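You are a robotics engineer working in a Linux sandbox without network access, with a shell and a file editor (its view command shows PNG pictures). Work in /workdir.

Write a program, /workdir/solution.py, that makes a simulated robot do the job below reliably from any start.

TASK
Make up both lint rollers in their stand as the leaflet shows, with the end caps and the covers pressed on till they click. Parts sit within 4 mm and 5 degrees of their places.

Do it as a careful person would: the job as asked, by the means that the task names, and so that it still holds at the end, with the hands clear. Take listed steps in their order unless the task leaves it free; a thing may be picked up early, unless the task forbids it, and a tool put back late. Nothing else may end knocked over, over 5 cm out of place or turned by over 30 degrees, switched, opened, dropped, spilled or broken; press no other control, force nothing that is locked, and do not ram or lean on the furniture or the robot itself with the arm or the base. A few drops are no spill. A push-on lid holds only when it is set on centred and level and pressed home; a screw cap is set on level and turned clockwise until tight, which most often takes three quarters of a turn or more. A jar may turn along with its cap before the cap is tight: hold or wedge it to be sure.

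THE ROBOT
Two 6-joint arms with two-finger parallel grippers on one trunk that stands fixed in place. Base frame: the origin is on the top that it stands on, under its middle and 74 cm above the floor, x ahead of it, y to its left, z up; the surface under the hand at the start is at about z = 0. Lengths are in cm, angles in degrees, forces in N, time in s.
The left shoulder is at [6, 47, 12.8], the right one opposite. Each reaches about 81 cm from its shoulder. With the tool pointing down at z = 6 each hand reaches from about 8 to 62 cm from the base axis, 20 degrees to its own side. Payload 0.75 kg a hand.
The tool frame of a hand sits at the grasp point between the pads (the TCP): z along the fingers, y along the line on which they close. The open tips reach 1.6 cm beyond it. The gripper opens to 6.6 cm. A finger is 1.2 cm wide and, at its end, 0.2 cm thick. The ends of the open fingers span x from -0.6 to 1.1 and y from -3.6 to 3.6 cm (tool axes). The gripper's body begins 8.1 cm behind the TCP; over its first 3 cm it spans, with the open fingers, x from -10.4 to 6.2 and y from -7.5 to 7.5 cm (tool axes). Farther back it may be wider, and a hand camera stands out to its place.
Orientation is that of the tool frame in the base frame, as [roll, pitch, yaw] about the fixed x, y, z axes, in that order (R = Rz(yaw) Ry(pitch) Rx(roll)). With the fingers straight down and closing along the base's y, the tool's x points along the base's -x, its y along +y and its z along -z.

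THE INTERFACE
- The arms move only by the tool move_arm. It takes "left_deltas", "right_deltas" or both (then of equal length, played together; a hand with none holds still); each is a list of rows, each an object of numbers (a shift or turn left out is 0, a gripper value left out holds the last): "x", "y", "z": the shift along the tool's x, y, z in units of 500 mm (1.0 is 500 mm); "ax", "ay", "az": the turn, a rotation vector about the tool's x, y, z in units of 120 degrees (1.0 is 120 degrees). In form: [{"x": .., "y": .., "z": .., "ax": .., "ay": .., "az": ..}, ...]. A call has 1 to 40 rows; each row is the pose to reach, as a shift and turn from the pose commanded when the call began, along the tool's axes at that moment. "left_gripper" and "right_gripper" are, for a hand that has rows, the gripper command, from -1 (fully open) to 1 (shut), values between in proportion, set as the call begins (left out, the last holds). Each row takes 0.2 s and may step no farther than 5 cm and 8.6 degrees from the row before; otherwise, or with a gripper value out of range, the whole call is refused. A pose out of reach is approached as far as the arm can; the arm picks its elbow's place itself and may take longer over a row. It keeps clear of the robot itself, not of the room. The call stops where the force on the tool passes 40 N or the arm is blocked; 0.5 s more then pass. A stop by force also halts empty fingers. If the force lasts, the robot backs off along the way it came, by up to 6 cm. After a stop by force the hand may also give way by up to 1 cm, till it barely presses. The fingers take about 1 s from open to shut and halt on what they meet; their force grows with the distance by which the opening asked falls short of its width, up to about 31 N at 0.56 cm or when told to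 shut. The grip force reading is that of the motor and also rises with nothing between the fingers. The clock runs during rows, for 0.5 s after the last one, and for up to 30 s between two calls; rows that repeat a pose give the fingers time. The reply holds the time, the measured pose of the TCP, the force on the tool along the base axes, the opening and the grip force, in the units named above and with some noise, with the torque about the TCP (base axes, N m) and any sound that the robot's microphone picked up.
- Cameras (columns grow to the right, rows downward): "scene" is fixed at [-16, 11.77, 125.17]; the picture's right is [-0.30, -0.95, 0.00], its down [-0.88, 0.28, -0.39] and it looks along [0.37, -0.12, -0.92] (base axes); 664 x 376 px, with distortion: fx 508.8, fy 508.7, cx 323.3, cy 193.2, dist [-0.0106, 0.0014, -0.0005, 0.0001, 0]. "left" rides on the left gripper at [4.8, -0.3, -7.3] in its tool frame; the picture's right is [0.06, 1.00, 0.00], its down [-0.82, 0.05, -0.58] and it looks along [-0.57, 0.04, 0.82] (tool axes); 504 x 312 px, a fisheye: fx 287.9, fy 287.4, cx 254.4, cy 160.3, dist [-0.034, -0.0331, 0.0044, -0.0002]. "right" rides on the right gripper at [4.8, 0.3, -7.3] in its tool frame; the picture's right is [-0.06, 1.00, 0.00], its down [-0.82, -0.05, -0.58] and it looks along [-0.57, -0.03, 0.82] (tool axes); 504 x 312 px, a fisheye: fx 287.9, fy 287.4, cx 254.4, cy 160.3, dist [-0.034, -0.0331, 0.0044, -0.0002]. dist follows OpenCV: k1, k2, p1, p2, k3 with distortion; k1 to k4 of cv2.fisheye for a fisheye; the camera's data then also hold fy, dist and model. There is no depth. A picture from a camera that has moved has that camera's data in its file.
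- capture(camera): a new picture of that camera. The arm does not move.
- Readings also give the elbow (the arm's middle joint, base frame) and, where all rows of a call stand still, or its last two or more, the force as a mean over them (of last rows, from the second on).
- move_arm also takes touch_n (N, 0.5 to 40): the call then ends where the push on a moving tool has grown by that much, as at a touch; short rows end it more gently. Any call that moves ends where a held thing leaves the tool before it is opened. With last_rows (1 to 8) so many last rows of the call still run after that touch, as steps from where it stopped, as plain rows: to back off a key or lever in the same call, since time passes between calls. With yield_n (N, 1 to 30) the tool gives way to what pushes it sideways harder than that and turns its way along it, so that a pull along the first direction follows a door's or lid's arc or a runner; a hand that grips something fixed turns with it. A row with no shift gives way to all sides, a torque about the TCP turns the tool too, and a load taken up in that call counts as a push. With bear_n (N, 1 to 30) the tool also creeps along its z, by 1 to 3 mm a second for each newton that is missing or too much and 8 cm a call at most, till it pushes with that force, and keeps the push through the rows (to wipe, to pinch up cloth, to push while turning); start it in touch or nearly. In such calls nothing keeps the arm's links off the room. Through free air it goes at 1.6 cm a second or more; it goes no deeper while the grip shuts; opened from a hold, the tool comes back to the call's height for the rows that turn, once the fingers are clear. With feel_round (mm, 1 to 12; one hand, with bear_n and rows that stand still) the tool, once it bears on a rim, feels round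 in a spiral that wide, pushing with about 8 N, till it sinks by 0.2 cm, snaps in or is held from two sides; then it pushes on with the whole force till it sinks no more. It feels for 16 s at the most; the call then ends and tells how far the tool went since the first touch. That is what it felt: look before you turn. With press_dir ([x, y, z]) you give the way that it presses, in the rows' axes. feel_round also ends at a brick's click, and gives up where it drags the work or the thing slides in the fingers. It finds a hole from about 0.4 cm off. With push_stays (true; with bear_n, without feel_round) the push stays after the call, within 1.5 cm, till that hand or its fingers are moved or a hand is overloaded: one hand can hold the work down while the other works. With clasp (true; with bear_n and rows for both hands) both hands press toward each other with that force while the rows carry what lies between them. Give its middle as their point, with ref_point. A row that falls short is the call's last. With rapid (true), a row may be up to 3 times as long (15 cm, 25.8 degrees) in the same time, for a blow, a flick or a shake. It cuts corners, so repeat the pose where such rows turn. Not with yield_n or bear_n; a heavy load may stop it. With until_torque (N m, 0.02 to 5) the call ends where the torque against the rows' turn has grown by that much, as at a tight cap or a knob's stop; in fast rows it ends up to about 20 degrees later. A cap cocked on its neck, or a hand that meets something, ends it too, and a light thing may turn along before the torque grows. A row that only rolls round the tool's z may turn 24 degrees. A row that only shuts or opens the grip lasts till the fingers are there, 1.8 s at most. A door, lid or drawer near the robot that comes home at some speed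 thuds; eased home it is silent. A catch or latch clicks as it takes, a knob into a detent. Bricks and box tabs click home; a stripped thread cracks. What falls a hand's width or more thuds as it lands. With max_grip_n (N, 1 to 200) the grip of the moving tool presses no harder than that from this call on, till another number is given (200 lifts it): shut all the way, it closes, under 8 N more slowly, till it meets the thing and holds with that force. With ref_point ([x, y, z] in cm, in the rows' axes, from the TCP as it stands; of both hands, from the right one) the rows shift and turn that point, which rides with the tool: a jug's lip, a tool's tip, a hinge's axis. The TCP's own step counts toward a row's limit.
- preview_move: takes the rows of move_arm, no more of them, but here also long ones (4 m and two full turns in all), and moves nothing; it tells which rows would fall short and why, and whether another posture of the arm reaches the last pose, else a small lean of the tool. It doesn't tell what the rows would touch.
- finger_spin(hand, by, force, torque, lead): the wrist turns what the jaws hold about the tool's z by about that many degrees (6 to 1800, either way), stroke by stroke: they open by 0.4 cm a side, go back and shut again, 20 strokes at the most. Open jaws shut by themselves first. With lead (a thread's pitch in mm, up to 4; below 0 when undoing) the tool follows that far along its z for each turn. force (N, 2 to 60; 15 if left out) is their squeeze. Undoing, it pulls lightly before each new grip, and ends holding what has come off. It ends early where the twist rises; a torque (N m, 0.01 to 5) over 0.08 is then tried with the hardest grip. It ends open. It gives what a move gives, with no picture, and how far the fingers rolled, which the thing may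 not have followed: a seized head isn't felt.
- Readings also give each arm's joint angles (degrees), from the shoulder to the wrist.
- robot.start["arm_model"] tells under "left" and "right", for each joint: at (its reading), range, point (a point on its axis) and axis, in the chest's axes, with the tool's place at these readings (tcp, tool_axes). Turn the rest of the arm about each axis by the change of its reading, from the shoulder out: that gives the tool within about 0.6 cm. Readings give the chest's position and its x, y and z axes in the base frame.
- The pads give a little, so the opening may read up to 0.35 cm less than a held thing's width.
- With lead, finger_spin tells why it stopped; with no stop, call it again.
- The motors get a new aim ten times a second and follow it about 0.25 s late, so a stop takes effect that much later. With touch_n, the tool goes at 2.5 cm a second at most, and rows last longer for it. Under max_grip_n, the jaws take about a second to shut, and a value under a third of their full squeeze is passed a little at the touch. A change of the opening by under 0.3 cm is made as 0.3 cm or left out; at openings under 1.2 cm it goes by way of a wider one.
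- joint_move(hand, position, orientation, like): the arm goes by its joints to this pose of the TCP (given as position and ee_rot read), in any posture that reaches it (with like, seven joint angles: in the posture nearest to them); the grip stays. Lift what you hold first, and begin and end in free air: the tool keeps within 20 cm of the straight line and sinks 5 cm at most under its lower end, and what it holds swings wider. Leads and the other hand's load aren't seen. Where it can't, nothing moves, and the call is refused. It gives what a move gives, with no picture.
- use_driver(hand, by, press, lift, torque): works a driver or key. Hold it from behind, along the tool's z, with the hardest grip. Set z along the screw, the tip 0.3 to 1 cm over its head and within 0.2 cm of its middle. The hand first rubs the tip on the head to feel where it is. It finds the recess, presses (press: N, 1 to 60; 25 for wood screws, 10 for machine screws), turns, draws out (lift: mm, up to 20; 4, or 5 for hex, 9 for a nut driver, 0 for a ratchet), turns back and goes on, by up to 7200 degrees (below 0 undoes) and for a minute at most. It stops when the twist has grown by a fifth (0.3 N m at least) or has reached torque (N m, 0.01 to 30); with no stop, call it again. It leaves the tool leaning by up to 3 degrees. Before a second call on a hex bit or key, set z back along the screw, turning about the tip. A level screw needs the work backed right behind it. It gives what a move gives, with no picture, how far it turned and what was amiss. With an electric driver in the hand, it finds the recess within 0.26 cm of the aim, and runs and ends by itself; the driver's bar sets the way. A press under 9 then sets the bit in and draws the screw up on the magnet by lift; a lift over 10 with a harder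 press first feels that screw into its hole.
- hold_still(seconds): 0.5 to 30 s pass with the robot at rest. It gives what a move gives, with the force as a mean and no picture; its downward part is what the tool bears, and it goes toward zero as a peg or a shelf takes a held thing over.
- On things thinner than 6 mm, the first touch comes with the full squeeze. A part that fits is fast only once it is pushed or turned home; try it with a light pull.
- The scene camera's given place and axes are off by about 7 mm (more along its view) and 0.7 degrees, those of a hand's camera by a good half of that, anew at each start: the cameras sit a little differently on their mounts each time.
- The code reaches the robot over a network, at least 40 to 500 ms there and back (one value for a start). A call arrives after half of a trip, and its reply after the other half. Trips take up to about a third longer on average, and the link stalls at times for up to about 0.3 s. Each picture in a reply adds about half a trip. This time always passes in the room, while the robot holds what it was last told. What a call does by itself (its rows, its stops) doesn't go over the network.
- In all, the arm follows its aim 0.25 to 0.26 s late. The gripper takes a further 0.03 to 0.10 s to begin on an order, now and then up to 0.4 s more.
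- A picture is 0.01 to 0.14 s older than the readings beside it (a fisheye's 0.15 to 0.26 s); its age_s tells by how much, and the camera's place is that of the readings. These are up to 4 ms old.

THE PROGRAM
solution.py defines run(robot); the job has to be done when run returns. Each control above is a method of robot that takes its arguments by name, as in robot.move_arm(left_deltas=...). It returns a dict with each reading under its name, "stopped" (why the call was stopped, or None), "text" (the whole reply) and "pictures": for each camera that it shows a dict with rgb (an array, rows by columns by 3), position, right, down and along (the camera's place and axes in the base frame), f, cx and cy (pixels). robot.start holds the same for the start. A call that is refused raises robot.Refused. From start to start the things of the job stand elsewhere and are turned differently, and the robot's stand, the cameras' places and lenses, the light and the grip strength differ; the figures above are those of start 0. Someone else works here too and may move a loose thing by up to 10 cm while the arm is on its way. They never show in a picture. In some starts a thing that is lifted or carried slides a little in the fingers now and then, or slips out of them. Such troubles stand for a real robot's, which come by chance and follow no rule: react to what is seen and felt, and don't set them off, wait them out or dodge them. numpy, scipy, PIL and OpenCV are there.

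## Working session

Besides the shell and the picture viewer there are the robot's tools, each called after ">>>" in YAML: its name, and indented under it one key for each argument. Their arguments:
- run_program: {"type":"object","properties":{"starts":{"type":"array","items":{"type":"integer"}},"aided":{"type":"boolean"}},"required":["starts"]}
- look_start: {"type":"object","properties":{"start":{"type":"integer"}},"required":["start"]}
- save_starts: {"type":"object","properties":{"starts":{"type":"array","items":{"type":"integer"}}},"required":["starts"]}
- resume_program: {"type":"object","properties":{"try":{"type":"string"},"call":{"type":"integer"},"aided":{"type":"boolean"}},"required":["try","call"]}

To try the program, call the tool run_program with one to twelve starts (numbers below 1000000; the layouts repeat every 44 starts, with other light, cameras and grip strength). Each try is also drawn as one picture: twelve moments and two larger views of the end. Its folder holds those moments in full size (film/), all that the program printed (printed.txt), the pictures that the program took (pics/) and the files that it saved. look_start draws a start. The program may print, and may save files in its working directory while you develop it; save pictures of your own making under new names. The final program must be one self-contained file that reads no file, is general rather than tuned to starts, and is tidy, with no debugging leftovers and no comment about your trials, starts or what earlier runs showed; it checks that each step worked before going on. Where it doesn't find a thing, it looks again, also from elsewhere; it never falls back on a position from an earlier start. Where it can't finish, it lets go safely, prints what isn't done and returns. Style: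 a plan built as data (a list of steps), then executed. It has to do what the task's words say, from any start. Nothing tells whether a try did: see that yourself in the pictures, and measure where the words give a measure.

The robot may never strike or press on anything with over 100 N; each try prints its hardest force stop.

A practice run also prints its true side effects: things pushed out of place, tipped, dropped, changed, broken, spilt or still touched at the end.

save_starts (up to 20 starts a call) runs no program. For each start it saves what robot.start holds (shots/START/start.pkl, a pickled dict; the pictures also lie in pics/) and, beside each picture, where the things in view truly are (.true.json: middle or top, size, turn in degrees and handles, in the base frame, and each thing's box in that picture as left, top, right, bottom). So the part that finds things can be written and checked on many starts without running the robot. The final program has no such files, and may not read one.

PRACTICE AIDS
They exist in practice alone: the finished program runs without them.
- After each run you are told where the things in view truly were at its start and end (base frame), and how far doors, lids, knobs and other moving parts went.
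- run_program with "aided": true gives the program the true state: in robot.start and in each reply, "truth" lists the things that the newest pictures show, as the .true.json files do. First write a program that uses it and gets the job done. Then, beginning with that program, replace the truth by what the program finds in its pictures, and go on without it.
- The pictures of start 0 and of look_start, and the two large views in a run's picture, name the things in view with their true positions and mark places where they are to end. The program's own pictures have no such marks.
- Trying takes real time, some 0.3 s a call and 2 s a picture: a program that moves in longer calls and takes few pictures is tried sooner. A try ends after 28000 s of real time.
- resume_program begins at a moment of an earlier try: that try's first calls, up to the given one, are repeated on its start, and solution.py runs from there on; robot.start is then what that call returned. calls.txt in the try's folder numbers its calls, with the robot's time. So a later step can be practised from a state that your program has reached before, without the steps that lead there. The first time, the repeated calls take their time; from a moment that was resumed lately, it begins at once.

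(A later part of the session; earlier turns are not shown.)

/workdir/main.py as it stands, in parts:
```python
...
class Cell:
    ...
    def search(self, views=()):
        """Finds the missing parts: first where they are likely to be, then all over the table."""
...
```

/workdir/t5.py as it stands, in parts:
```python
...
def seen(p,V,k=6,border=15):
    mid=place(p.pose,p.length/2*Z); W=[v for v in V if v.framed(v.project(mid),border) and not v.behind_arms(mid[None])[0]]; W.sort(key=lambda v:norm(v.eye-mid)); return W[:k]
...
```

```bash
cd /workdir && cat > rep.py <<'E'
import sys,glob,re,numpy as np
def vec(s): return np.array([float(x) for x in s.split()])
for d in sorted(sum([glob.glob('runs/'+a) for a in sys.argv[1:]],[]),key=lambda d:(d[5:8],int(d.split('start')[1]))):
    L=open(d+'/log.txt').read().splitlines(); print('##',d); clicks=[]; seen=set()
    for i,l in enumerate(L):
        if 'heard: snap' in l:
            m=re.search(r'F \[(.*?)\]',L[i+1]); clicks.append((L[i+1].split()[2],vec(m.group(1))[2]) if m else '?')
        elif 'refused' in l or 'TEXT' in l:
            k=re.sub(r'[-\d. ]+','',l)[:90]
            if k not in seen: print(re.sub(' +',' ',l)[:260])
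            seen.add(k)
        elif 'inhand' in l:
            a,b=map(vec,re.findall(r'\[(.*?)\]',l))
            if np.abs(a).max()>.7 or np.abs(b).max()>5: print(l)
        elif ' fit ' in l and 'err' in l:
            q=float(l.split(' moved')[0].split()[-1]); e=vec(re.search(r'err \[(.*?)\]',l).group(1)); first=' fit ' not in L[i-1]; own=l.rstrip().endswith('mis')
            if first and (q<.35 or np.abs(e).max()>(.5 if own else .25)): print(l[:170])
        elif 'covered' in l:
            o=vec(re.search(r'top off \[(.*?)\]',l).group(1))
            if 'False' in l or np.hypot(*o)>.25: print(l[:170])
        elif 'MISSING' in l: print(l)
        elif l.startswith('     ') and 'err' in l and np.abs(vec(re.search(r'err \[(.*?)\]',l).group(1))).max()>.35: print(l[:170])
        elif l.startswith('Could'):
            if l not in seen: print(l[:150])
            seen.add(l)
    print('   clicks',' '.join('%s%.0f'%('' if c[0]=='press_home' else c[0]+':',c[1]) if c!='?' else c for c in clicks))
E
python3 rep.py '019*'
```

```text
## runs/019_start1
 #139 refused joint_move it found no way there; nothing moved left [ 56.02 -12.97 0. 114.65 79.8 -14.41 49.16] from [array([-47.9, -3.1, 108.9, -55.6, 19.5, 18.3]), array([ 4.5, -17. , 89.6, -1.9, 108.7, 3. ])]
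 #260 refused joint_move it found no way there; nothing moved right [ 67.4 -1.91 0. 90.04 -81.43 32.28 79.61] from [array([ -4.2, -15.4, 88.6, 1.9, 109.6, -2.6]), array([ 33.1, -2.6, 116.2, -81.7, -13.5, 61.4])]
  #467 inhand small cap shift [ 0.07  0.01 -0.19] turn [-0.74  9.53 -0.52]
  #644 fit small cover 0.00 moved 0.00 cm 0.0 deg true [10.7, -2.2, 2.1] tilt 90 (#644) err [ 5.93 -3.08  0.63] mis 
Could not set the small cover in its place: the small cover is not where it was.
   clicks 18 20 30 18
## runs/019_start2
 #197 refused joint_move it found no way there; nothing moved right [ 50.8 -58.84 0. 121.01 -30.8 69.2 -136.45] from [array([-48. , 47.2, 47.3, -78.2, 98.6, -84.2]), array([ 40.4, -26.9, 122.7, 17.5, 64.5, -126.3])]
  #259 inhand large roll shift [0.77 0.01 0.12] turn [ 0.1  -3.2  -0.36]
 #316 refused joint_move it found no way there; nothing moved left [ 36.73 24. 0. 97.15 107.33 84.77 100.16] from [array([-18.8, 3.9, 92.9, -55.4, 96. , -51.9]), array([ 48.5, -6.8, 104. , 56.1, 51.9, -76.3])]
  #517 fit large cover 0.34 moved 0.85 cm 0.6 deg true [33.8, -13.7, 3.4] tilt 90 (#517) err [-0.03 -0.29 -0.24] mis 
  #520 fit large cover 0.24 moved 0.57 cm 0.4 deg true [33.8, -13.7, 3.4] tilt 90 (#520) err [-0.2  -0.8  -0.44] mis 
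Could not set the large cover in its place: the large cover is not where it was.
  #543 fit large cover 0.41 moved 0.99 cm 2.3 deg true [33.8, -13.7, 3.4] tilt 90 (#543) err [-0.43 -0.84 -0.59] mis 
  #546 fit large cover 0.41 moved 0.25 cm 0.7 deg true [33.8, -13.7, 3.4] tilt 90 (#546) err [-0.3  -0.77 -0.38] mis 
  #655 fit small cover 0.46 moved 0.20 cm 0.6 deg true [31.2, -34.1, 2.9] tilt 90 (#655) err [-0.63 -0.17  0.5 ] mis 
   clicks 21 22 20 24
## runs/019_start4
 #193 refused joint_move it found no way there; nothing moved left [ 81.58 22.35 0. 82.92 74.17 -26.92 -58.18] from [array([-59.3, 16.2, 67.8, -39.6, 8. , 20.3]), array([ 3. , -16.3, 88.9, -0.8, 109.7, 2.9])]
 #306 refused joint_move it found no way there; nothing moved right [ 98.29 -58.26 0. 128.27 -98.19 86.46 128.73] from [array([ -5.6, -16.8, 89.6, 2.4, 104.8, 0.6]), array([ 86.8, 2.8, 120.7, -96.9, 57.1, 121.3])]
 #391 move_arm TEXT ["left hand out of reach, approached as far as the arm can: row 15 (row 15: the arm would meet the robot's body; short by 0.6 cm and 1.0 degrees)"]
Could not set the large cap in its place: a move of the left arm ended early (out of reach).
  #529 fit large cover 0.07 moved 0.76 cm 0.9 deg true [40.1, -17.6, 3.4] tilt 90 (#529) err [ 4.57 -1.75  0.09] mis 
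Could not set the large cover in its place: the large cover is not where it was.
   clicks 21 22 16 22
## runs/019_start12
  #373 fit large cap 0.27 moved 0.05 cm 0.2 deg true [49.0, 1.0, 1.5] tilt 25 (#373) err [ 0.03 -0.05  0.03] mis 
 #386 refused joint_move it found no way there; nothing moved right [ 38.21 15.19 0. 117.27 119.41 78.16 53.32] from [array([-46.6, 5.8, 85.6, -39.4, 64. , 63.6]), array([ 20.7, -0.7, 103.3, 58.4, 93.2, 29.3])]
 #534 refused joint_move it found no way there; nothing moved left [ 22.33 19.41 0. 101.12 99.06 96.21 98.43] from [array([-12.7, 1.8, 95.1, -49.2, 102.2, -50.4]), array([ 81.1, 12.8, 94.6, 75.8, -51.9, 115.1])]
  #543 inhand large cover shift [ 0.26 -0.11 -0.97] turn [-0.    0.41  0.57]
   clicks 19 23 27 15
## runs/019_start22
 #301 move_arm TEXT ["right hand out of reach, approached as far as the arm can: row 2 (row 2: the arm would meet the robot's body; short by 0.5 cm and 0.0 degrees)"]
Could not set the small roll in its place: a move of the right arm ended early (out of reach).
   clicks 
## runs/019_start39
 #146 refused joint_move it found no way there; nothing moved left [ 71.94 -2.14 0. 101.06 66.52 -18.31 56.42] from [array([-66.5, -7.8, 87.1, -53.9, 5.5, 5.6]), array([ 2.9, -16.7, 89.3, 2.1, 108.2, 6.2])]
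 #212 refused joint_move it found no way there; nothing moved right [ 33. -56.23 0. 118.98 -83.99 112.12 -23.48] from [array([ -80.1, 20.8, 93.2, -86.8, -43.3, -109.1]), array([ 30.3, -17.6, 105.9, -15.6, 95. , -77.3])]
  #481 inhand small cap shift [ 0.12 -0.05 -0.34] turn [-2.1   7.7  -0.56]
 #598 move_arm TEXT ["left hand out of reach, approached as far as the arm can: row 11 (row 11: the arm would meet the robot's body; short by 1.4 cm and 4.0 degrees)"]
Could not set the large cover in its place: a move of the left arm ended early (out of reach).
  #719 covered True tint 1.00 of 16 top off [0.41 0.16] true [30.1, 3.8, 17.5] tilt 0 (#719) err [0.24 0.04 0.04]
  #748 covered True tint 1.00 of 16 top off [ 0.2  -0.28] true [30.1, 3.8, 17.4] tilt 0 (#748) err [ 0.12 -0.21  0.16]
  #858 covered True tint 1.00 of 16 top off [0.13 0.54] true [30.1, 3.8, 17.4] tilt 0 (#858) err [0.11 0.26 0.15]
   clicks 16 17 13 21
## runs/019_start40
 #175 refused joint_move it found no way there; nothing moved left [ 81.87 -60.95 0. 112.62 -114.74 56.59 -16.32] from [array([-86.3, 2.8, 130.8, 97.8, 55. , 48.7]), array([ 0.1, -16. , 89.1, 6. , 106.7, 4.8])]
 #250 refused joint_move it found no way there; nothing moved right [ 29.26 25.15 0. 96.67 111.85 89.16 103.8 ] from [array([-76.7, -3.9, 102.1, 72.3, 46.3, -85.2]), array([14.5, 4.4, 92.5, 58.4, 98.1, 54.3])]
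  #541 fit large cover 0.31 moved 0.45 cm 1.8 deg true [42.2, -14.7, 3.4] tilt 90 (#541) err [ 0.79 -0.28 -0.37] mis 
  #544 fit large cover 0.29 moved 0.11 cm 0.5 deg true [42.2, -14.7, 3.4] tilt 90 (#544) err [ 0.87 -0.21 -0.35] mis 
  #564 inhand large cover shift [ 0.58  0.06 -0.88] turn [0.55 0.6  2.04]
  #564 fit large cover 0.51 moved 0.10 cm 0.6 deg true [29.7, 3.6, 33.3] tilt 2 (#564) err [-0.37 -0.19 -0.04] mis [ 0.59 15.91  1.31]
  #745 fit large handle 0.33 moved 0.08 cm 1.2 deg true [30.1, 3.8, 12.3] tilt 0 (#745) err [-0.06  0.05 -0.05] mis [ 0.16 -0.02  1.2 ]
  #745 covered True tint 1.00 of 16 top off [-0.14  0.28] true [30.1, 3.8, 17.4] tilt 0 (#745) err [-0.1   0.15  0.02]
   clicks 7 27 18 20
## runs/019_start43
 #194 refused joint_move it found no way there; nothing moved left [78.79 7.08 0. 72.77 87.06 -6.77 54.15] from [array([-58.8, 11.7, 73.7, -67.9, 30.6, -5.1]), array([ 4.4, -17.2, 89.1, -2.9, 105.9, 3.9])]
  #398 inhand large cap shift [ 0.01  0.01 -0.36] turn [ 0.65  6.62 -0.3 ]
  #416 inhand large cap shift [ 0.08  0.03 -0.  ] turn [ 1.89 -6.55 -1.13]
 #568 refused joint_move it found no way there; nothing moved right [ 82.85 10.79 0. 94.04 74.67 -54.98 112.67] from [array([ -0.5, -16.1, 89. , -5.8, 108.2, -4.7]), array([51.9, 22.5, 46. , 39.9, 6.9, 53.7])]
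  #578 fit large cover 0.50 moved 0.04 cm 0.4 deg true [30.0, 3.7, 33.3] tilt 1 (#578) err [-0.35 -0.25  0.  ] mis [ 0.32 15.91  1.84]
  #680 fit small cover 0.54 moved 0.06 cm 0.4 deg true [30.3, -5.6, 29.4] tilt 0 (#680) err [-0.26 -0.14  0.03] mis [ 0.23 13.    1.84]
   clicks 21 26 24 19
```

```bash
cd /workdir && grep -B6 -A3 "#301 move_arm" runs/019_start22/log.txt | cut -c1-250; grep -B4 -A3 "#391 move_arm" runs/019_start4/log.txt | cut -c1-250;  grep -B4 -A3 "move_arm TEXT.*reach" runs/019_start39/log.txt | cut -c1-250; ls runs/019_start22/ck* runs/019_start4/ck* runs/019_start39/ck* | xargs -n1 basename | tr '\n' ' '
```

```text
== #288 t=408 begin set the small roll in its place
  grasp right h 6.0 pitch 30 cam under tool z [ 0.56 -0.66 -0.5 ] open 5.199999999999999 0.1 s
  #296 fit small roll 0.72 moved 0.12 cm 0.1 deg true [21.6, -39.2, 4.8] tilt 0 (#296) err [0.07 0.03 0.06] mis 
  #297 slide reach [ 1.97 -2.2  -1.55] left [ 0.08 -0.07 -0.11] 0.7 deg F [-1.2  8.5 -2.4] w 5.21
  #299 fit small roll 0.80 moved 0.07 cm 0.0 deg true [21.6, -39.2, 4.8] tilt 0 (#299) err [ 0.1  -0.03  0.09] mis 
  #300 slide creep [ 0.51 -0.59 -0.45] left [ 0.06 -0.07  0.08] 0.3 deg F [-0.9  2.3  4.4] w 5.21
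  #301 move_arm TEXT ["right hand out of reach, approached as far as the arm can: row 2 (row 2: the arm would meet the robot's body; short by 0.5 cm and 0.0 degrees)"]
  #302 slide close_work [0.   0.   6.04] left [-0.07  0.33  0.3 ] 0.5 deg F [-1. -1. -7.] w 5.21
Could not set the small roll in its place: a move of the right arm ended early (out of reach).
== #303 t=431 begin set the small roll in its place
  #380 slide reach [ 0.1  -0.11 -0.13] left [0.11 0.03 0.22] 0.2 deg F [-14.7 -14.3  -0.2] w 5.56
  #381 slide reach [0.11 0.03 0.22] left [-0.07  0.04  0.02] 0.2 deg F [-8.3 -8.   0.5] w 5.56
  #383 slide take [0. 0. 7.] left [0.04 0.11 1.08] 1.1 deg F [-1.3 -0.8 -6.4] w 3.48
  #391 refused joint_move it found no way there; nothing moved left [ 53.54 -11.11   0.   150.07  11.64  84.77  68.25] from [array([-42. ,   6.6, 123.5, -54.1,  85.6, -76.9]), array([ 54.7,  22.1,  52.3,  16.8,  90.5, -44.3])]
  #391 move_arm TEXT ["left hand out of reach, approached as far as the arm can: row 15 (row 15: the arm would meet the robot's body; short by 0.6 cm and 1.0 degrees)"]
Could not set the large cap in its place: a move of the left arm ended early (out of reach).
== #392 t=539 begin set the large cap in its place
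  #397 refused joint_move it found no way there; nothing moved left [ 33.85  42.29   0.    76.29 101.82 104.07  82.24] from [array([-19.5,  13.1,  83.5, -49.3, 104.4, -40.4]), array([ 54.7,  22.4,  52.4,  16.8,  90.3, -44.3])]
  #594 slide creep [-0.01  0.01 -0.4 ] left [-0.03 -0.01 -0.08] 0.3 deg F [0.4 0.9 2.6] w 5.1
  #595 slide creep [-0.02 -0.   -0.4 ] left [ 0.02  0.08 -0.04] 0.5 deg F [1.7 1.2 3.4] w 5.1
  #596 slide creep [ 0.01  0.05 -0.29] left [ 0.01  0.03 -0.08] 0.2 deg F [0.2 0.6 3.9] w 5.1
  #598 refused joint_move it found no way there; nothing moved left [ 36.46   3.43   0.   152.3  -51.9   99.06 -55.61] from [array([-69. ,  -4.4, 148.6,  88.8,  87.5,  77.4]), array([  79.7,   14.4,   97.3, -104.5,   53.9,  120.6])]
  #598 move_arm TEXT ["left hand out of reach, approached as far as the arm can: row 11 (row 11: the arm would meet the robot's body; short by 1.4 cm and 4.0 degrees)"]
  #599 slide close_work [0.   0.   5.18] left [-0.04  0.03  0.32] 0.5 deg F [-0.4  2.1 -5.8] w 5.1
Could not set the large cover in its place: a move of the left arm ended early (out of reach).
== #600 t=784 begin set the large cover in its place
  #609 refused joint_move it found no way there; nothing moved left [ 50.38  -9.34   0.   137.83  -9.59  85.9  -52.6 ] from [array([-36.5,   4.3, 114.9, -32.1,  93.2,  47.6]), array([ 79.7,  11.1,  88.7, -94.8,  52. , 106. ])]
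  #609 move_arm TEXT ["left hand out of reach, approached as far as the arm can: row 18 (row 18: the arm would meet the robot's body; short by 0.7 cm and 2.0 degrees)"]
Could not set the large cover in its place: a move of the left arm ended early (out of reach).
  #615 slide creep [-0.09  0.05 -0.5 ] left [0.12 0.1  0.04] 0.5 deg F [0.8 1.6 2.7] w 5.1
  #616 slide creep [ 0.03  0.08 -0.5 ] left [ 0.06 -0.03  0.02] 0.2 deg F [2.  1.3 4.3] w 5.1
ck0000.pkl ck0121.pkl ck0175.pkl ck0226.pkl ck0288.pkl ck0303.pkl ck0314.pkl ck0325.pkl ck0332.pkl ck0339.pkl ck0349.pkl ck0000.pkl ck0125.pkl ck0182.pkl ck0243.pkl ck0310.pkl ck0373.pkl ck0423.pkl ck0448.pkl ck0520.pkl ck0548.pkl ck0600.pkl ck0630.pkl ck0719.pkl ck0748.pkl ck0813.pkl ck0847.pkl ck0889.pkl ck0907.pkl ck0910.pkl ck0000.pkl ck0122.pkl ck0174.pkl ck0232.pkl ck0302.pkl ck0364.pkl ck0392.pkl ck0420.pkl ck0446.pkl ck0494.pkl ck0520.pkl ck0531.pkl ck0610.pkl ck0642.pkl ck0711.pkl ck0743.pkl ck0759.pkl ck0773.pkl ck0776.pkl 
```

```bash
cd /workdir && ls && wc -l src/*.py && cat build.sh && cat src/a_geom.py src/b_things.py
```

```text
__pycache__
build.sh
cal2.pkl
cal2.py
cam0.py
col.py
design.py
dev.py
dev_survey.py
ed.py
fake.py
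fr.py
fr2.py
g.npy
kin.py
main.py
mont.py
my
off1.py
off2.py
off3.py
off4.py
ov.py
pics
prof.py
prof2.py
refit.py
rep.py
runs
shots
solution.py
src
src_017
start0
t1.py
t10.py
t11.py
t2.py
t3.py
t4.py
t5.py
t6.py
t7.py
t8.py
t9.py
tools_truth.py
  197 src/a_geom.py
  232 src/b_things.py
  306 src/c_view.py
  274 src/d_arm.py
  190 src/e_cell.py
   81 src/f_grasp.py
  242 src/g_steps.py
   73 src/h_plan.py
 1595 total
cd /workdir; cat src/*.py > main.py
"""Makes up two lint rollers in their stand: handles, sticky rolls, end caps, covers.

Both arms are first calibrated against the work mat and the stand. Then one hand takes
each part while the camera of the other measures it against the place where it belongs.
Lengths are in cm; poses are 4 x 4 matrices in the base frame.
"""
import contextlib
import itertools
import warnings
from dataclasses import dataclass

import cv2
import numpy as np
from numpy.linalg import inv, norm
from scipy.optimize import least_squares
from scipy.spatial import ConvexHull
from scipy.spatial.transform import Rotation

X, Y, Z = np.eye(3)
rad, deg = np.radians, np.degrees


class Trouble(Exception):
    """A step did not go as it should."""


class Stopped(Trouble):
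    """The robot ended a move early."""


# ---------------------------------------------------------------- geometry

def about(axis, angle):
    """Turn(s) about coordinate axis 0, 1 or 2."""
    i, j = (axis + 1) % 3, (axis + 2) % 3
    pose = np.zeros(np.shape(angle) + (4, 4))
    pose[..., axis, axis] = pose[..., 3, 3] = 1
    pose[..., i, i] = pose[..., j, j] = np.cos(angle)
    pose[..., j, i], pose[..., i, j] = np.sin(angle), -np.sin(angle)
    return pose


def shift(vector):
    pose = about(0, np.zeros(np.shape(vector)[:-1]))
    pose[..., :3, 3] = vector
    return pose


def twist(six):
    """Pose from a shift and a rotation vector."""
    pose = shift(six[:3])
    pose[:3, :3] = cv2.Rodrigues(np.array(six[3:], float))[0]
    return pose


def untwist(pose):
    return np.r_[pose[:3, 3], Rotation.from_matrix(pose[:3, :3]).as_rotvec()]


def place(pose, points):
    return np.asarray(points, float) @ np.swapaxes(pose[..., :3, :3], -1, -2) + (
        pose[..., None, :3, 3] if pose.ndim > 2 else pose[:3, 3])


def gap(start, end):
    """Shift and turn, along the base axes, that take one pose to another."""
    return np.r_[end[:3, 3] - start[:3, 3], untwist(end @ inv(start))[3:]]


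def moved(pose, six):
    """A pose shifted, and turned about its own origin, along the base axes."""
    return shift(pose[:3, 3]) @ twist(six) @ shift(-pose[:3, 3]) @ pose


def in_line(pose, axis):
    """The pose nearest to the first that has the origin and the z of the second."""
    cross = np.cross(pose[:3, 2], axis[:3, 2])
    angle = np.arctan2(norm(cross), pose[:3, 2] @ axis[:3, 2])
    return moved(pose, np.r_[axis[:3, 3] - pose[:3, 3], angle * unit(cross)])


def aimed(azimuth, pitch, roll=0):
    """Tool axes pointing to an azimuth, so far below level; at roll 0 the camera is underneath."""
    return about(2, rad(azimuth)) @ about(1, rad(90 + np.asarray(pitch))) @ about(2, rad(roll))


def unit(vectors):
    return vectors / (norm(vectors, axis=-1, keepdims=True) + 1e-12)


def ring(count):
    angles = np.arange(count) * 2 * np.pi / count
    return np.c_[np.cos(angles), np.sin(angles), np.zeros(count)]


def ramp(value, low, high):
    return np.clip((value - low) / (high - low), 0, 1)


# ---------------------------------------------------------------- the robot's build

SHOULDERS = {"left": (6, 47, 12.8), "right": (6, -47, 12.8)}
UPPER_ARM, FOREARM, HAND = np.array([5.955, 0, 30]), 30, 19.98
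JOINT_RANGE = rad([[-160, -95, 25, -165, -98, -165], [160, 64, 165, 165, 112, 165]])
JOINT_LEVERS = np.array([50, 50, 45, 14, 24, 12])
JOINT_SLACK = rad([0.1, 0.9, 0.35, 0.12, 0.12, 0.1])  # how far friction lets a joint trail its aim
JOINT_STIFFNESS = 100 * np.array([150, 220, 330, 80, 150, 80])  # N cm a radian
FULL_OPENING = 6.6
# A finger in sections: z, least and most x, inner and outer y beyond half the opening.
FINGER = np.array([[1.6, -0.35, 0.8, 0, 0.25], [-4, -2.6, 2.6, 0.5, 2.6],
                   [-5.5, -3.1, 3.2, 0.65, 2.8], [-8.1, -2.3, 2.3, 0.7, 2.8]])
# Balls (x, y, z, radius) that hold the rest of the hand, the forearm and the upper arm.
HAND_BALLS = np.array([[x, y, -9.4, 1.8] for x in (-1.1, 1.1) for y in np.linspace(-6.5, 6.5, 6)]
                      + [[5.3, 0, -8.3, 1.3], [3.3, 0, -9.2, 1], [-9, 0, -12, 3.2], [-5, 0, -13, 2.2],
                         [0, 0, -12.5, 3.5], [0, 0, -16, 3.8], [0, 0, -20, 3.8]])
FOREARM_BALLS = np.array([[0, 0, z, 3.6] for z in np.linspace(0, 26, 7)])
UPPER_BALLS = np.array([[0, 0, z, 4.5] for z in np.linspace(9, 30, 4)])


def links(joints):
    """Poses of upper arm, forearm and tool, from the shoulder."""
    q = np.moveaxis(joints, -1, 0)
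    upper = about(2, q[0]) @ about(1, q[1])
    fore = upper @ shift(UPPER_ARM) @ about(1, q[2])
    wrist = fore @ shift(FOREARM * Z) @ about(2, q[3]) @ about(1, q[4]) @ about(2, q[5])
    return upper, fore, wrist @ shift(HAND * Z)


def postures(tool):
    """Joint angles for tool pose(s), for both bends of the wrist; NaN out of reach."""
    x, y, z = np.moveaxis(tool[..., :3, 3] - HAND * tool[..., :3, 2], -1, 0)
    upper, crank = norm(UPPER_ARM), np.arctan2(UPPER_ARM[0], UPPER_ARM[2])
    cosine = (x * x + y * y + z * z - upper ** 2 - FOREARM ** 2) / (2 * upper * FOREARM)
    bend = np.arccos(np.where(abs(cosine) < 1, cosine, np.nan))
    waist, elbow = np.arctan2(y, x), bend + crank
    shoulder = (np.arctan2(np.hypot(x, y), z) - crank
                - np.arctan2(FOREARM * np.sin(bend), upper + FOREARM * cosine))
    m = about(1, -shoulder - elbow) @ about(2, -waist) @ tool
    return np.array([np.stack([waist, shoulder, elbow, np.arctan2(s * m[..., 1, 2], s * m[..., 0, 2]),
                               s * np.arccos(np.clip(m[..., 2, 2], -1, 1)),
                               np.arctan2(s * m[..., 2, 1], -s * m[..., 2, 0])], -1) for s in (1, -1)])


def joint_distance(a, b):
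    """Roughly how far the hand sweeps between postures."""
    return norm((a - b) * JOINT_LEVERS, axis=-1)


def jacobian(joints):
    """For each joint, how the tool shifts and turns with it."""
    return np.array([gap(links(joints)[2], links(joints + 1e-4 * step)[2]) / 1e-4 for step in np.eye(6)])


def finger_corners(opening, side):
    return np.array([[x, side * (opening / 2 + y), row[0]]
                     for row in FINGER for x in row[1:3] for y in row[3:]])


def finger_balls(opening):
    """Balls along both edges of both fingers, from the tips back."""
    balls = []
    for z in (1.4, 0.7, -0.1, -1.1, -2.4, -4, -5.5, -7.2):
        x0, x1, y0, y1 = (np.interp(-z, -FINGER[:, 0], column) for column in FINGER.T[1:])
        radius = (y1 - y0) / 2 + 0.05
        balls += [[x, side * (opening + y0 + y1) / 2, z, radius]
                  for x in (x0 + 0.8 * radius, x1 - 0.8 * radius) for side in (1, -1)]
    return np.array(balls)


def placed_balls(pose, balls):
    centres = place(pose, balls[:, :3])
    return np.concatenate([centres, np.broadcast_to(balls[:, 3:], centres.shape[:-1] + (1,))], -1)


def ball_gaps(balls, others):
    """For each ball, its distance from the nearest of the others."""
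    apart = norm(balls[..., :, None, :3] - others[..., None, :, :3], axis=-1)
    return (apart - others[..., None, :, 3]).min(-1) - balls[..., 3]


@dataclass
class Block:
    """A box, or a cylinder along its z, that the arms keep off."""
    pose: np.ndarray
    half: tuple
    round: bool = False

    def distance(self, points):
        x, y, z = np.moveaxis(abs(place(inv(self.pose), points)), -1, 0)
        a, b, c = self.half
        beyond = np.array([np.hypot(x, y) - a, z - c] if self.round else [x - a, y - b, z - c])
        return norm(np.maximum(beyond, 0), axis=0) + np.minimum(beyond.max(0), 0)


def clearances(balls, blocks):
    """The free space between each block and each ball."""
    return np.array([block.distance(balls[..., :3]) for block in blocks]) - balls[..., 3]


# ---------------------------------------------------------------- the things

class Lathe:
    """A turned shape: (radius, height) pairs from the bottom up. With a bore, only its near side shows."""

    def __init__(self, colour, profile, bore=0.0, at=(0, 0, 0), opaque=True):
        self.colour, self.bore, self.at, self.opaque = colour, bore, np.array(at, float), opaque
        self.profile = np.array(profile, float)
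        cones = np.c_[self.profile[:-1], self.profile[1:]]
        self.cones = cones[cones[:, 3] > cones[:, 1]]
        corners = profile + ([(bore, profile[0][1]), (bore, profile[-1][1])] if bore else [])
        self.circles = np.vstack([ring(int(22 * r) + 8) * r + h * Z for r, h in corners])

    def crossed(self, eye, points):
        """Whether the line from the eye to each point passes through the shape."""
        eye, rays = eye - self.at, points - eye
        r0, h0, r1, h1 = self.cones.T
        rise = rays[:, 2:] + 1e-9
        ends = np.array([(h0 - eye[2]) / rise, (h1 - eye[2]) / rise])
        first, last = np.maximum(ends.min(0), 0), np.minimum(ends.max(0), 1)
        slope = (r1 - r0) / (h1 - h0)
        radius, growth = r0 + slope * (eye[2] - h0), slope * rise
        square, mixed = (rays[:, :2] ** 2).sum(1)[:, None], (rays[:, :2] @ eye[:2])[:, None]
        t = np.array([first, last, np.clip((radius * growth - mixed) / (square - growth ** 2), first, last)])
        off_axis = np.sqrt(abs(eye[:2] @ eye[:2] + 2 * mixed * t + square * t * t))
        return ((last > first) & (off_axis < radius + growth * t).any(0) & (off_axis > self.bore).any(0)).any(1)

    def outline(self, eye):
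        """Points of the silhouette, and the outward direction at each, square to the line of sight."""
        local = eye - self.at
        points, tangents = [self.circles], [np.cross(Z, self.circles)]
        for r0, h0, r1, h1 in self.cones:
            cosine = (r0 + (r1 - r0) / (h1 - h0) * (local[2] - h0)) / norm(local[:2])
            if abs(cosine) < 1 and h1 - h0 > 0.25:
                for angle in np.arctan2(local[1], local[0]) + np.array([1, -1]) * np.arccos(cosine):
                    a, b = place(about(2, angle), [[r0, 0, h0], [r1, 0, h1]])
                    points.append(np.linspace(a, b, int((h1 - h0) / 0.3) + 3)[1:-1])
                    tangents.append(np.tile(b - a, (len(points[-1]), 1)))
        points = np.vstack(points) + self.at
        across = unit(np.cross(points - eye, np.vstack(tangents)))
        behind, ahead = (self.crossed(eye, eye + 9 * (points + step * across - eye)) for step in (-0.012, 0.012))
        edge = behind != ahead
        if np.ptp(self.profile[:, 1]) < 0.1:
            edge &= abs(unit(eye - points)[:, 2]) > 0.3
        if self.bore:
            edge &= (points[:, :2] * unit(eye - points)[:, :2]).sum(1) > -0.1 * self.bore
        return points[edge], (across * np.where(behind, 1, -1)[:, None])[edge]

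    def probes(self):
        """Points in the shape, and points just outside it."""
        low, high = self.profile[[0, -1], 1]
        heights = np.linspace(low, high, int((high - low) / 1.3) + 3)[1:-1]
        radii = np.interp(heights, self.profile[:, 1], self.profile[:, 0])[:, None, None]
        lifts, spokes = heights[:, None, None] * Z, ring(12 if self.bore else 6)
        inside = np.maximum(0.65 * radii, self.bore) * spokes + lifts
        outside = np.vstack([*((radii + 1.1) * spokes + lifts), 0.5 * spokes + (low - 1.2) * Z,
                             0.5 * spokes + (high + 1.2) * Z])
        return inside.reshape(-1, 3), outside


class Plate:
    """The rim of a level rectangle with round corners."""

    opaque = False

    def __init__(self, colour, half_x, half_y, height, corner, spacing):
        self.colour = colour
        points, normals = [], []
        for quarter in range(4):
            a, b = np.array([half_x, half_y])[::(-1) ** quarter] - corner
            side = np.arange(-b + spacing / 2, b, spacing)
            arc = place(about(2, rad(np.arange(9, 90, 18))), [X])[:, 0][:5 * (corner > 0)]
            turn = about(2, quarter * np.pi / 2)
            points.append(place(turn, np.vstack([(a + corner) * X + side[:, None] * Y, [a, b, 0] + corner * arc])))
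            normals.append(place(turn, np.vstack([np.tile(X, (len(side), 1)), arc])))
        self.points, self.normals = np.vstack(points) + height * Z, np.vstack(normals)

    def outline(self, eye):
        across = unit(np.cross(self.points - eye, np.cross(Z, self.normals)))
        return self.points, across * np.sign((across * self.normals).sum(1))[:, None]


@dataclass(eq=False)
class Thing:
    """Something that can be seen. If an arm or another thing carries it, its pose is relative to that."""
    name: str
    shapes: list
    pose: np.ndarray = None
    carrier: object = None
    screens: tuple = ()  # shapes that only count for what they hide

    def pose_in(self, view):
        return self.carrier.pose_in(view) @ self.pose if self.carrier else self.pose

    @property
    def world(self):
        return self.carrier.world @ self.pose if self.carrier else self.pose


BOARD_TOP, STAND_TOP, SOCKET_FLOOR, COLLAR_TOP, CRADLE_HEIGHT = 0.8, 1.9, 1.97, 5.7, 4.2
BOARD_HALF = np.array([16, 36])
MAT_TONE = np.array([4.35, -0.03, 0.05])
STAND_ON_BOARD = np.array([-3, 0, 0])
SOCKETS = {"blue": np.array([0.6, 4.8, 0]), "pink": np.array([0.6, -4.83, 0])}


def make_scenery():
    radii = {"blue": 2.07, "pink": 1.83}
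    collars = [Lathe(colour, [(radius, 5.03), (radius, 5.6), (radius - 0.1, COLLAR_TOP)], at=SOCKETS[colour])
               for colour, radius in radii.items()]
    sockets = [Lathe("white", [(radius - 0.2, 0), (radius - 0.2, 5.03)], at=SOCKETS[colour])
               for colour, radius in radii.items()]
    return (Thing("board", [Plate("mat", 15.37, 35.32, BOARD_TOP, 0, 1.0)]),
            Thing("stand", [Plate("white", 5, 10, STAND_TOP, 2.82, 0.6)] + collars, screens=sockets))


@dataclass
class Kind:
    """How a kind of part is handled."""
    squeeze: float  # N
    pitches: tuple  # of the fingers below level, once the part is upright
    beyond: float  # how far the fingertips pass its axis
    short: float  # how far short of its seat it may stop before it is let go
    clicks: bool


KINDS = {"handle": Kind(20, (0, 15, 30), 0.9, 0.45, False),
         "roll": Kind(10, (0, 15, 30, 45, 60), 1.0, 0.45, False),
         "cap": Kind(15, (45, 55, 65, 75, 85), 0.2, 0.45, True),
         "cover": Kind(10, (0, 15, 30, 45), 1.0, 0.85, True)}


@dataclass(eq=False)
class Part(Thing):
    """A part of a roller. Its z points up once it is in place, with the origin at its lower end."""
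    kind: str = ""
    colour: str = ""
    stack: list = None  # cylinders (radius, from, to) that hold it
    holds: tuple = ()  # heights at which it may be gripped
    base: Thing = None  # what it goes on
    offset: np.ndarray = None  # where it sits on that
    stroke: float = 0  # how far it slides to get there
    last_seen: np.ndarray = None
    fitted: bool = False
    clicked: bool = False
    upright: bool = False
    taken_from: tuple = None  # the posture over where it lay, and the tool pose there

    def __post_init__(self):
        self.radius = max(radius for radius, _, _ in self.stack)
        self.width = 2 * self.stack[-1][0]
        self.length = self.stack[-1][2]

    @property
    def seat(self):
        return self.base.world @ shift(self.offset)

    @property
    def middle(self):
        return place(self.world, self.length / 2 * Z)

    def hand_to(self, carrier):
        self.pose, self.carrier = inv(carrier.world) @ self.world if carrier else self.world, carrier

    # ---- how it may be off: a frame on it, and the sizes of its shifts and turns along that frame's axes

    def free(self, doubt):
        lean = min(0.15, 1.5 / self.length)
        return shift(self.length / 2 * Z), doubt * np.array([1, 1, 1, lean, lean, 0])

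    def resting(self, doubt):
        turn = 0.15 * norm(self.pose[:2, 2])
        return inv(self.pose) @ shift(self.middle), np.array([doubt, doubt, 0.15, 0.01, 0.01, doubt * turn])

    def seated(self):
        if self.kind == "handle":
            return np.eye(4), np.array([0.12, 0.12, 0.12, 0.02, 0.02, 0])
        return np.eye(4), np.array([0.04, 0.04, 0.04, 0, 0, 0])

    def misplacement(self):
        """How far it is beside and above its seat, and by how many degrees it leans."""
        local = inv(self.seat) @ self.world
        return norm(local[:2, 3]), local[2, 3], deg(np.arccos(min(local[2, 2], 1)))

    def blocks(self):
        return [Block(self.world @ shift(Z * (low + high) / 2), (radius, radius, (high - low) / 2), True)
                for radius, low, high in self.stack]

    def balls(self):
        balls = []
        for radius, low, high in self.stack:
            inset = min(0.7 * radius, (high - low) / 2)
            balls += [[0, 0, h, radius] for h in np.linspace(low + inset, high - inset, int((high - low) / radius) + 1)]
        return np.array(balls)

    def rests(self):
        """The poses in which it may rest, with its middle over the origin."""
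        heights = {"handle": [CRADLE_HEIGHT - BOARD_TOP, self.radius]}.get(self.kind, [self.radius])
        yaws = rad(np.arange(0, 180 if self.kind in ("roll", "cap") else 360, 30 if self.kind == "cap" else 10))
        return [shift(0 * Z)] * (self.kind in ("roll", "cap")) + [
            shift(height * Z) @ about(2, yaw) @ about(1, np.pi / 2) @ shift(-self.length / 2 * Z)
            for height in heights for yaw in yaws]


FLANGE_TOP, BOSS_TOP, STUD_HEIGHT, CAP_HEIGHT = 8.97, 9.6, 0.8, 1.6


def make_roller(stand, size, colour, grip, spindle, flange, length):
    """The four parts of one roller, from the radii of its handle and the length of its roll."""
    def part(kind, shapes, stack, holds, base, offset, stroke):
        return Part(f"{size} {kind}", shapes, None, None, (), kind, colour, stack, holds, base, offset, stroke)

    top, roll, cap = BOSS_TOP + length + 0.2, flange - 0.55, flange - 0.85
    profile = [(grip - 0.4, 0), (grip - 0.12, 0.2), (grip, 0.6), (grip, 4), (grip - 0.11, 5.3), (grip - 0.11, 7.2),
               (grip, 7.95), (grip + 0.33, 8.55), (flange, 8.55), (flange, FLANGE_TOP), (flange - 0.4, FLANGE_TOP),
               (flange - 0.4, 9.45), (flange - 0.55, BOSS_TOP), (spindle, BOSS_TOP), (spindle, top - 0.2),
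               (spindle - 0.15, top), (0.55, top), (0.55, top + STUD_HEIGHT - 0.1), (0.45, top + STUD_HEIGHT)]
    handle = part("handle", [Lathe(colour, profile)],
                  [(grip, 0, 8.2), (flange, 8.2, BOSS_TOP), (spindle, BOSS_TOP, top + STUD_HEIGHT)],
                  (12.5, 13.5), stand, SOCKETS[colour] + SOCKET_FLOOR * Z, COLLAR_TOP - SOCKET_FLOOR)
    core = [Lathe("core", [(spindle + 0.25, h), (spindle + 0.25, h + 0.02)], opaque=False) for h in (-0.02, length)]
    rim = Lathe(colour, [(flange, 0), (flange, 0.9)], bore=flange - 0.15)
    tube = Lathe(f"clear {colour}", [(flange - 0.15, 0.9), (flange - 0.15, length + 3)], opaque=False)
    return [handle,
            part("roll", [Lathe("paper", [(roll, 0), (roll, length)])] + core, [(roll, 0, length)],
                 (length / 2, length - 2.5), handle, BOSS_TOP * Z, top + STUD_HEIGHT - BOSS_TOP),
            part("cap", [Lathe(colour, [(cap, 0), (cap, CAP_HEIGHT - 0.2), (cap - 0.2, CAP_HEIGHT)])],
                 [(cap, 0, CAP_HEIGHT)], (0.75,), handle, top * Z, STUD_HEIGHT),
            part("cover", [rim, tube], [(flange, 0, 0.9), (flange - 0.15, 0.9, length + 3)],
                 (length / 2 + 0.5, length - 1), handle, FLANGE_TOP * Z, top + CAP_HEIGHT - FLANGE_TOP)]
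```

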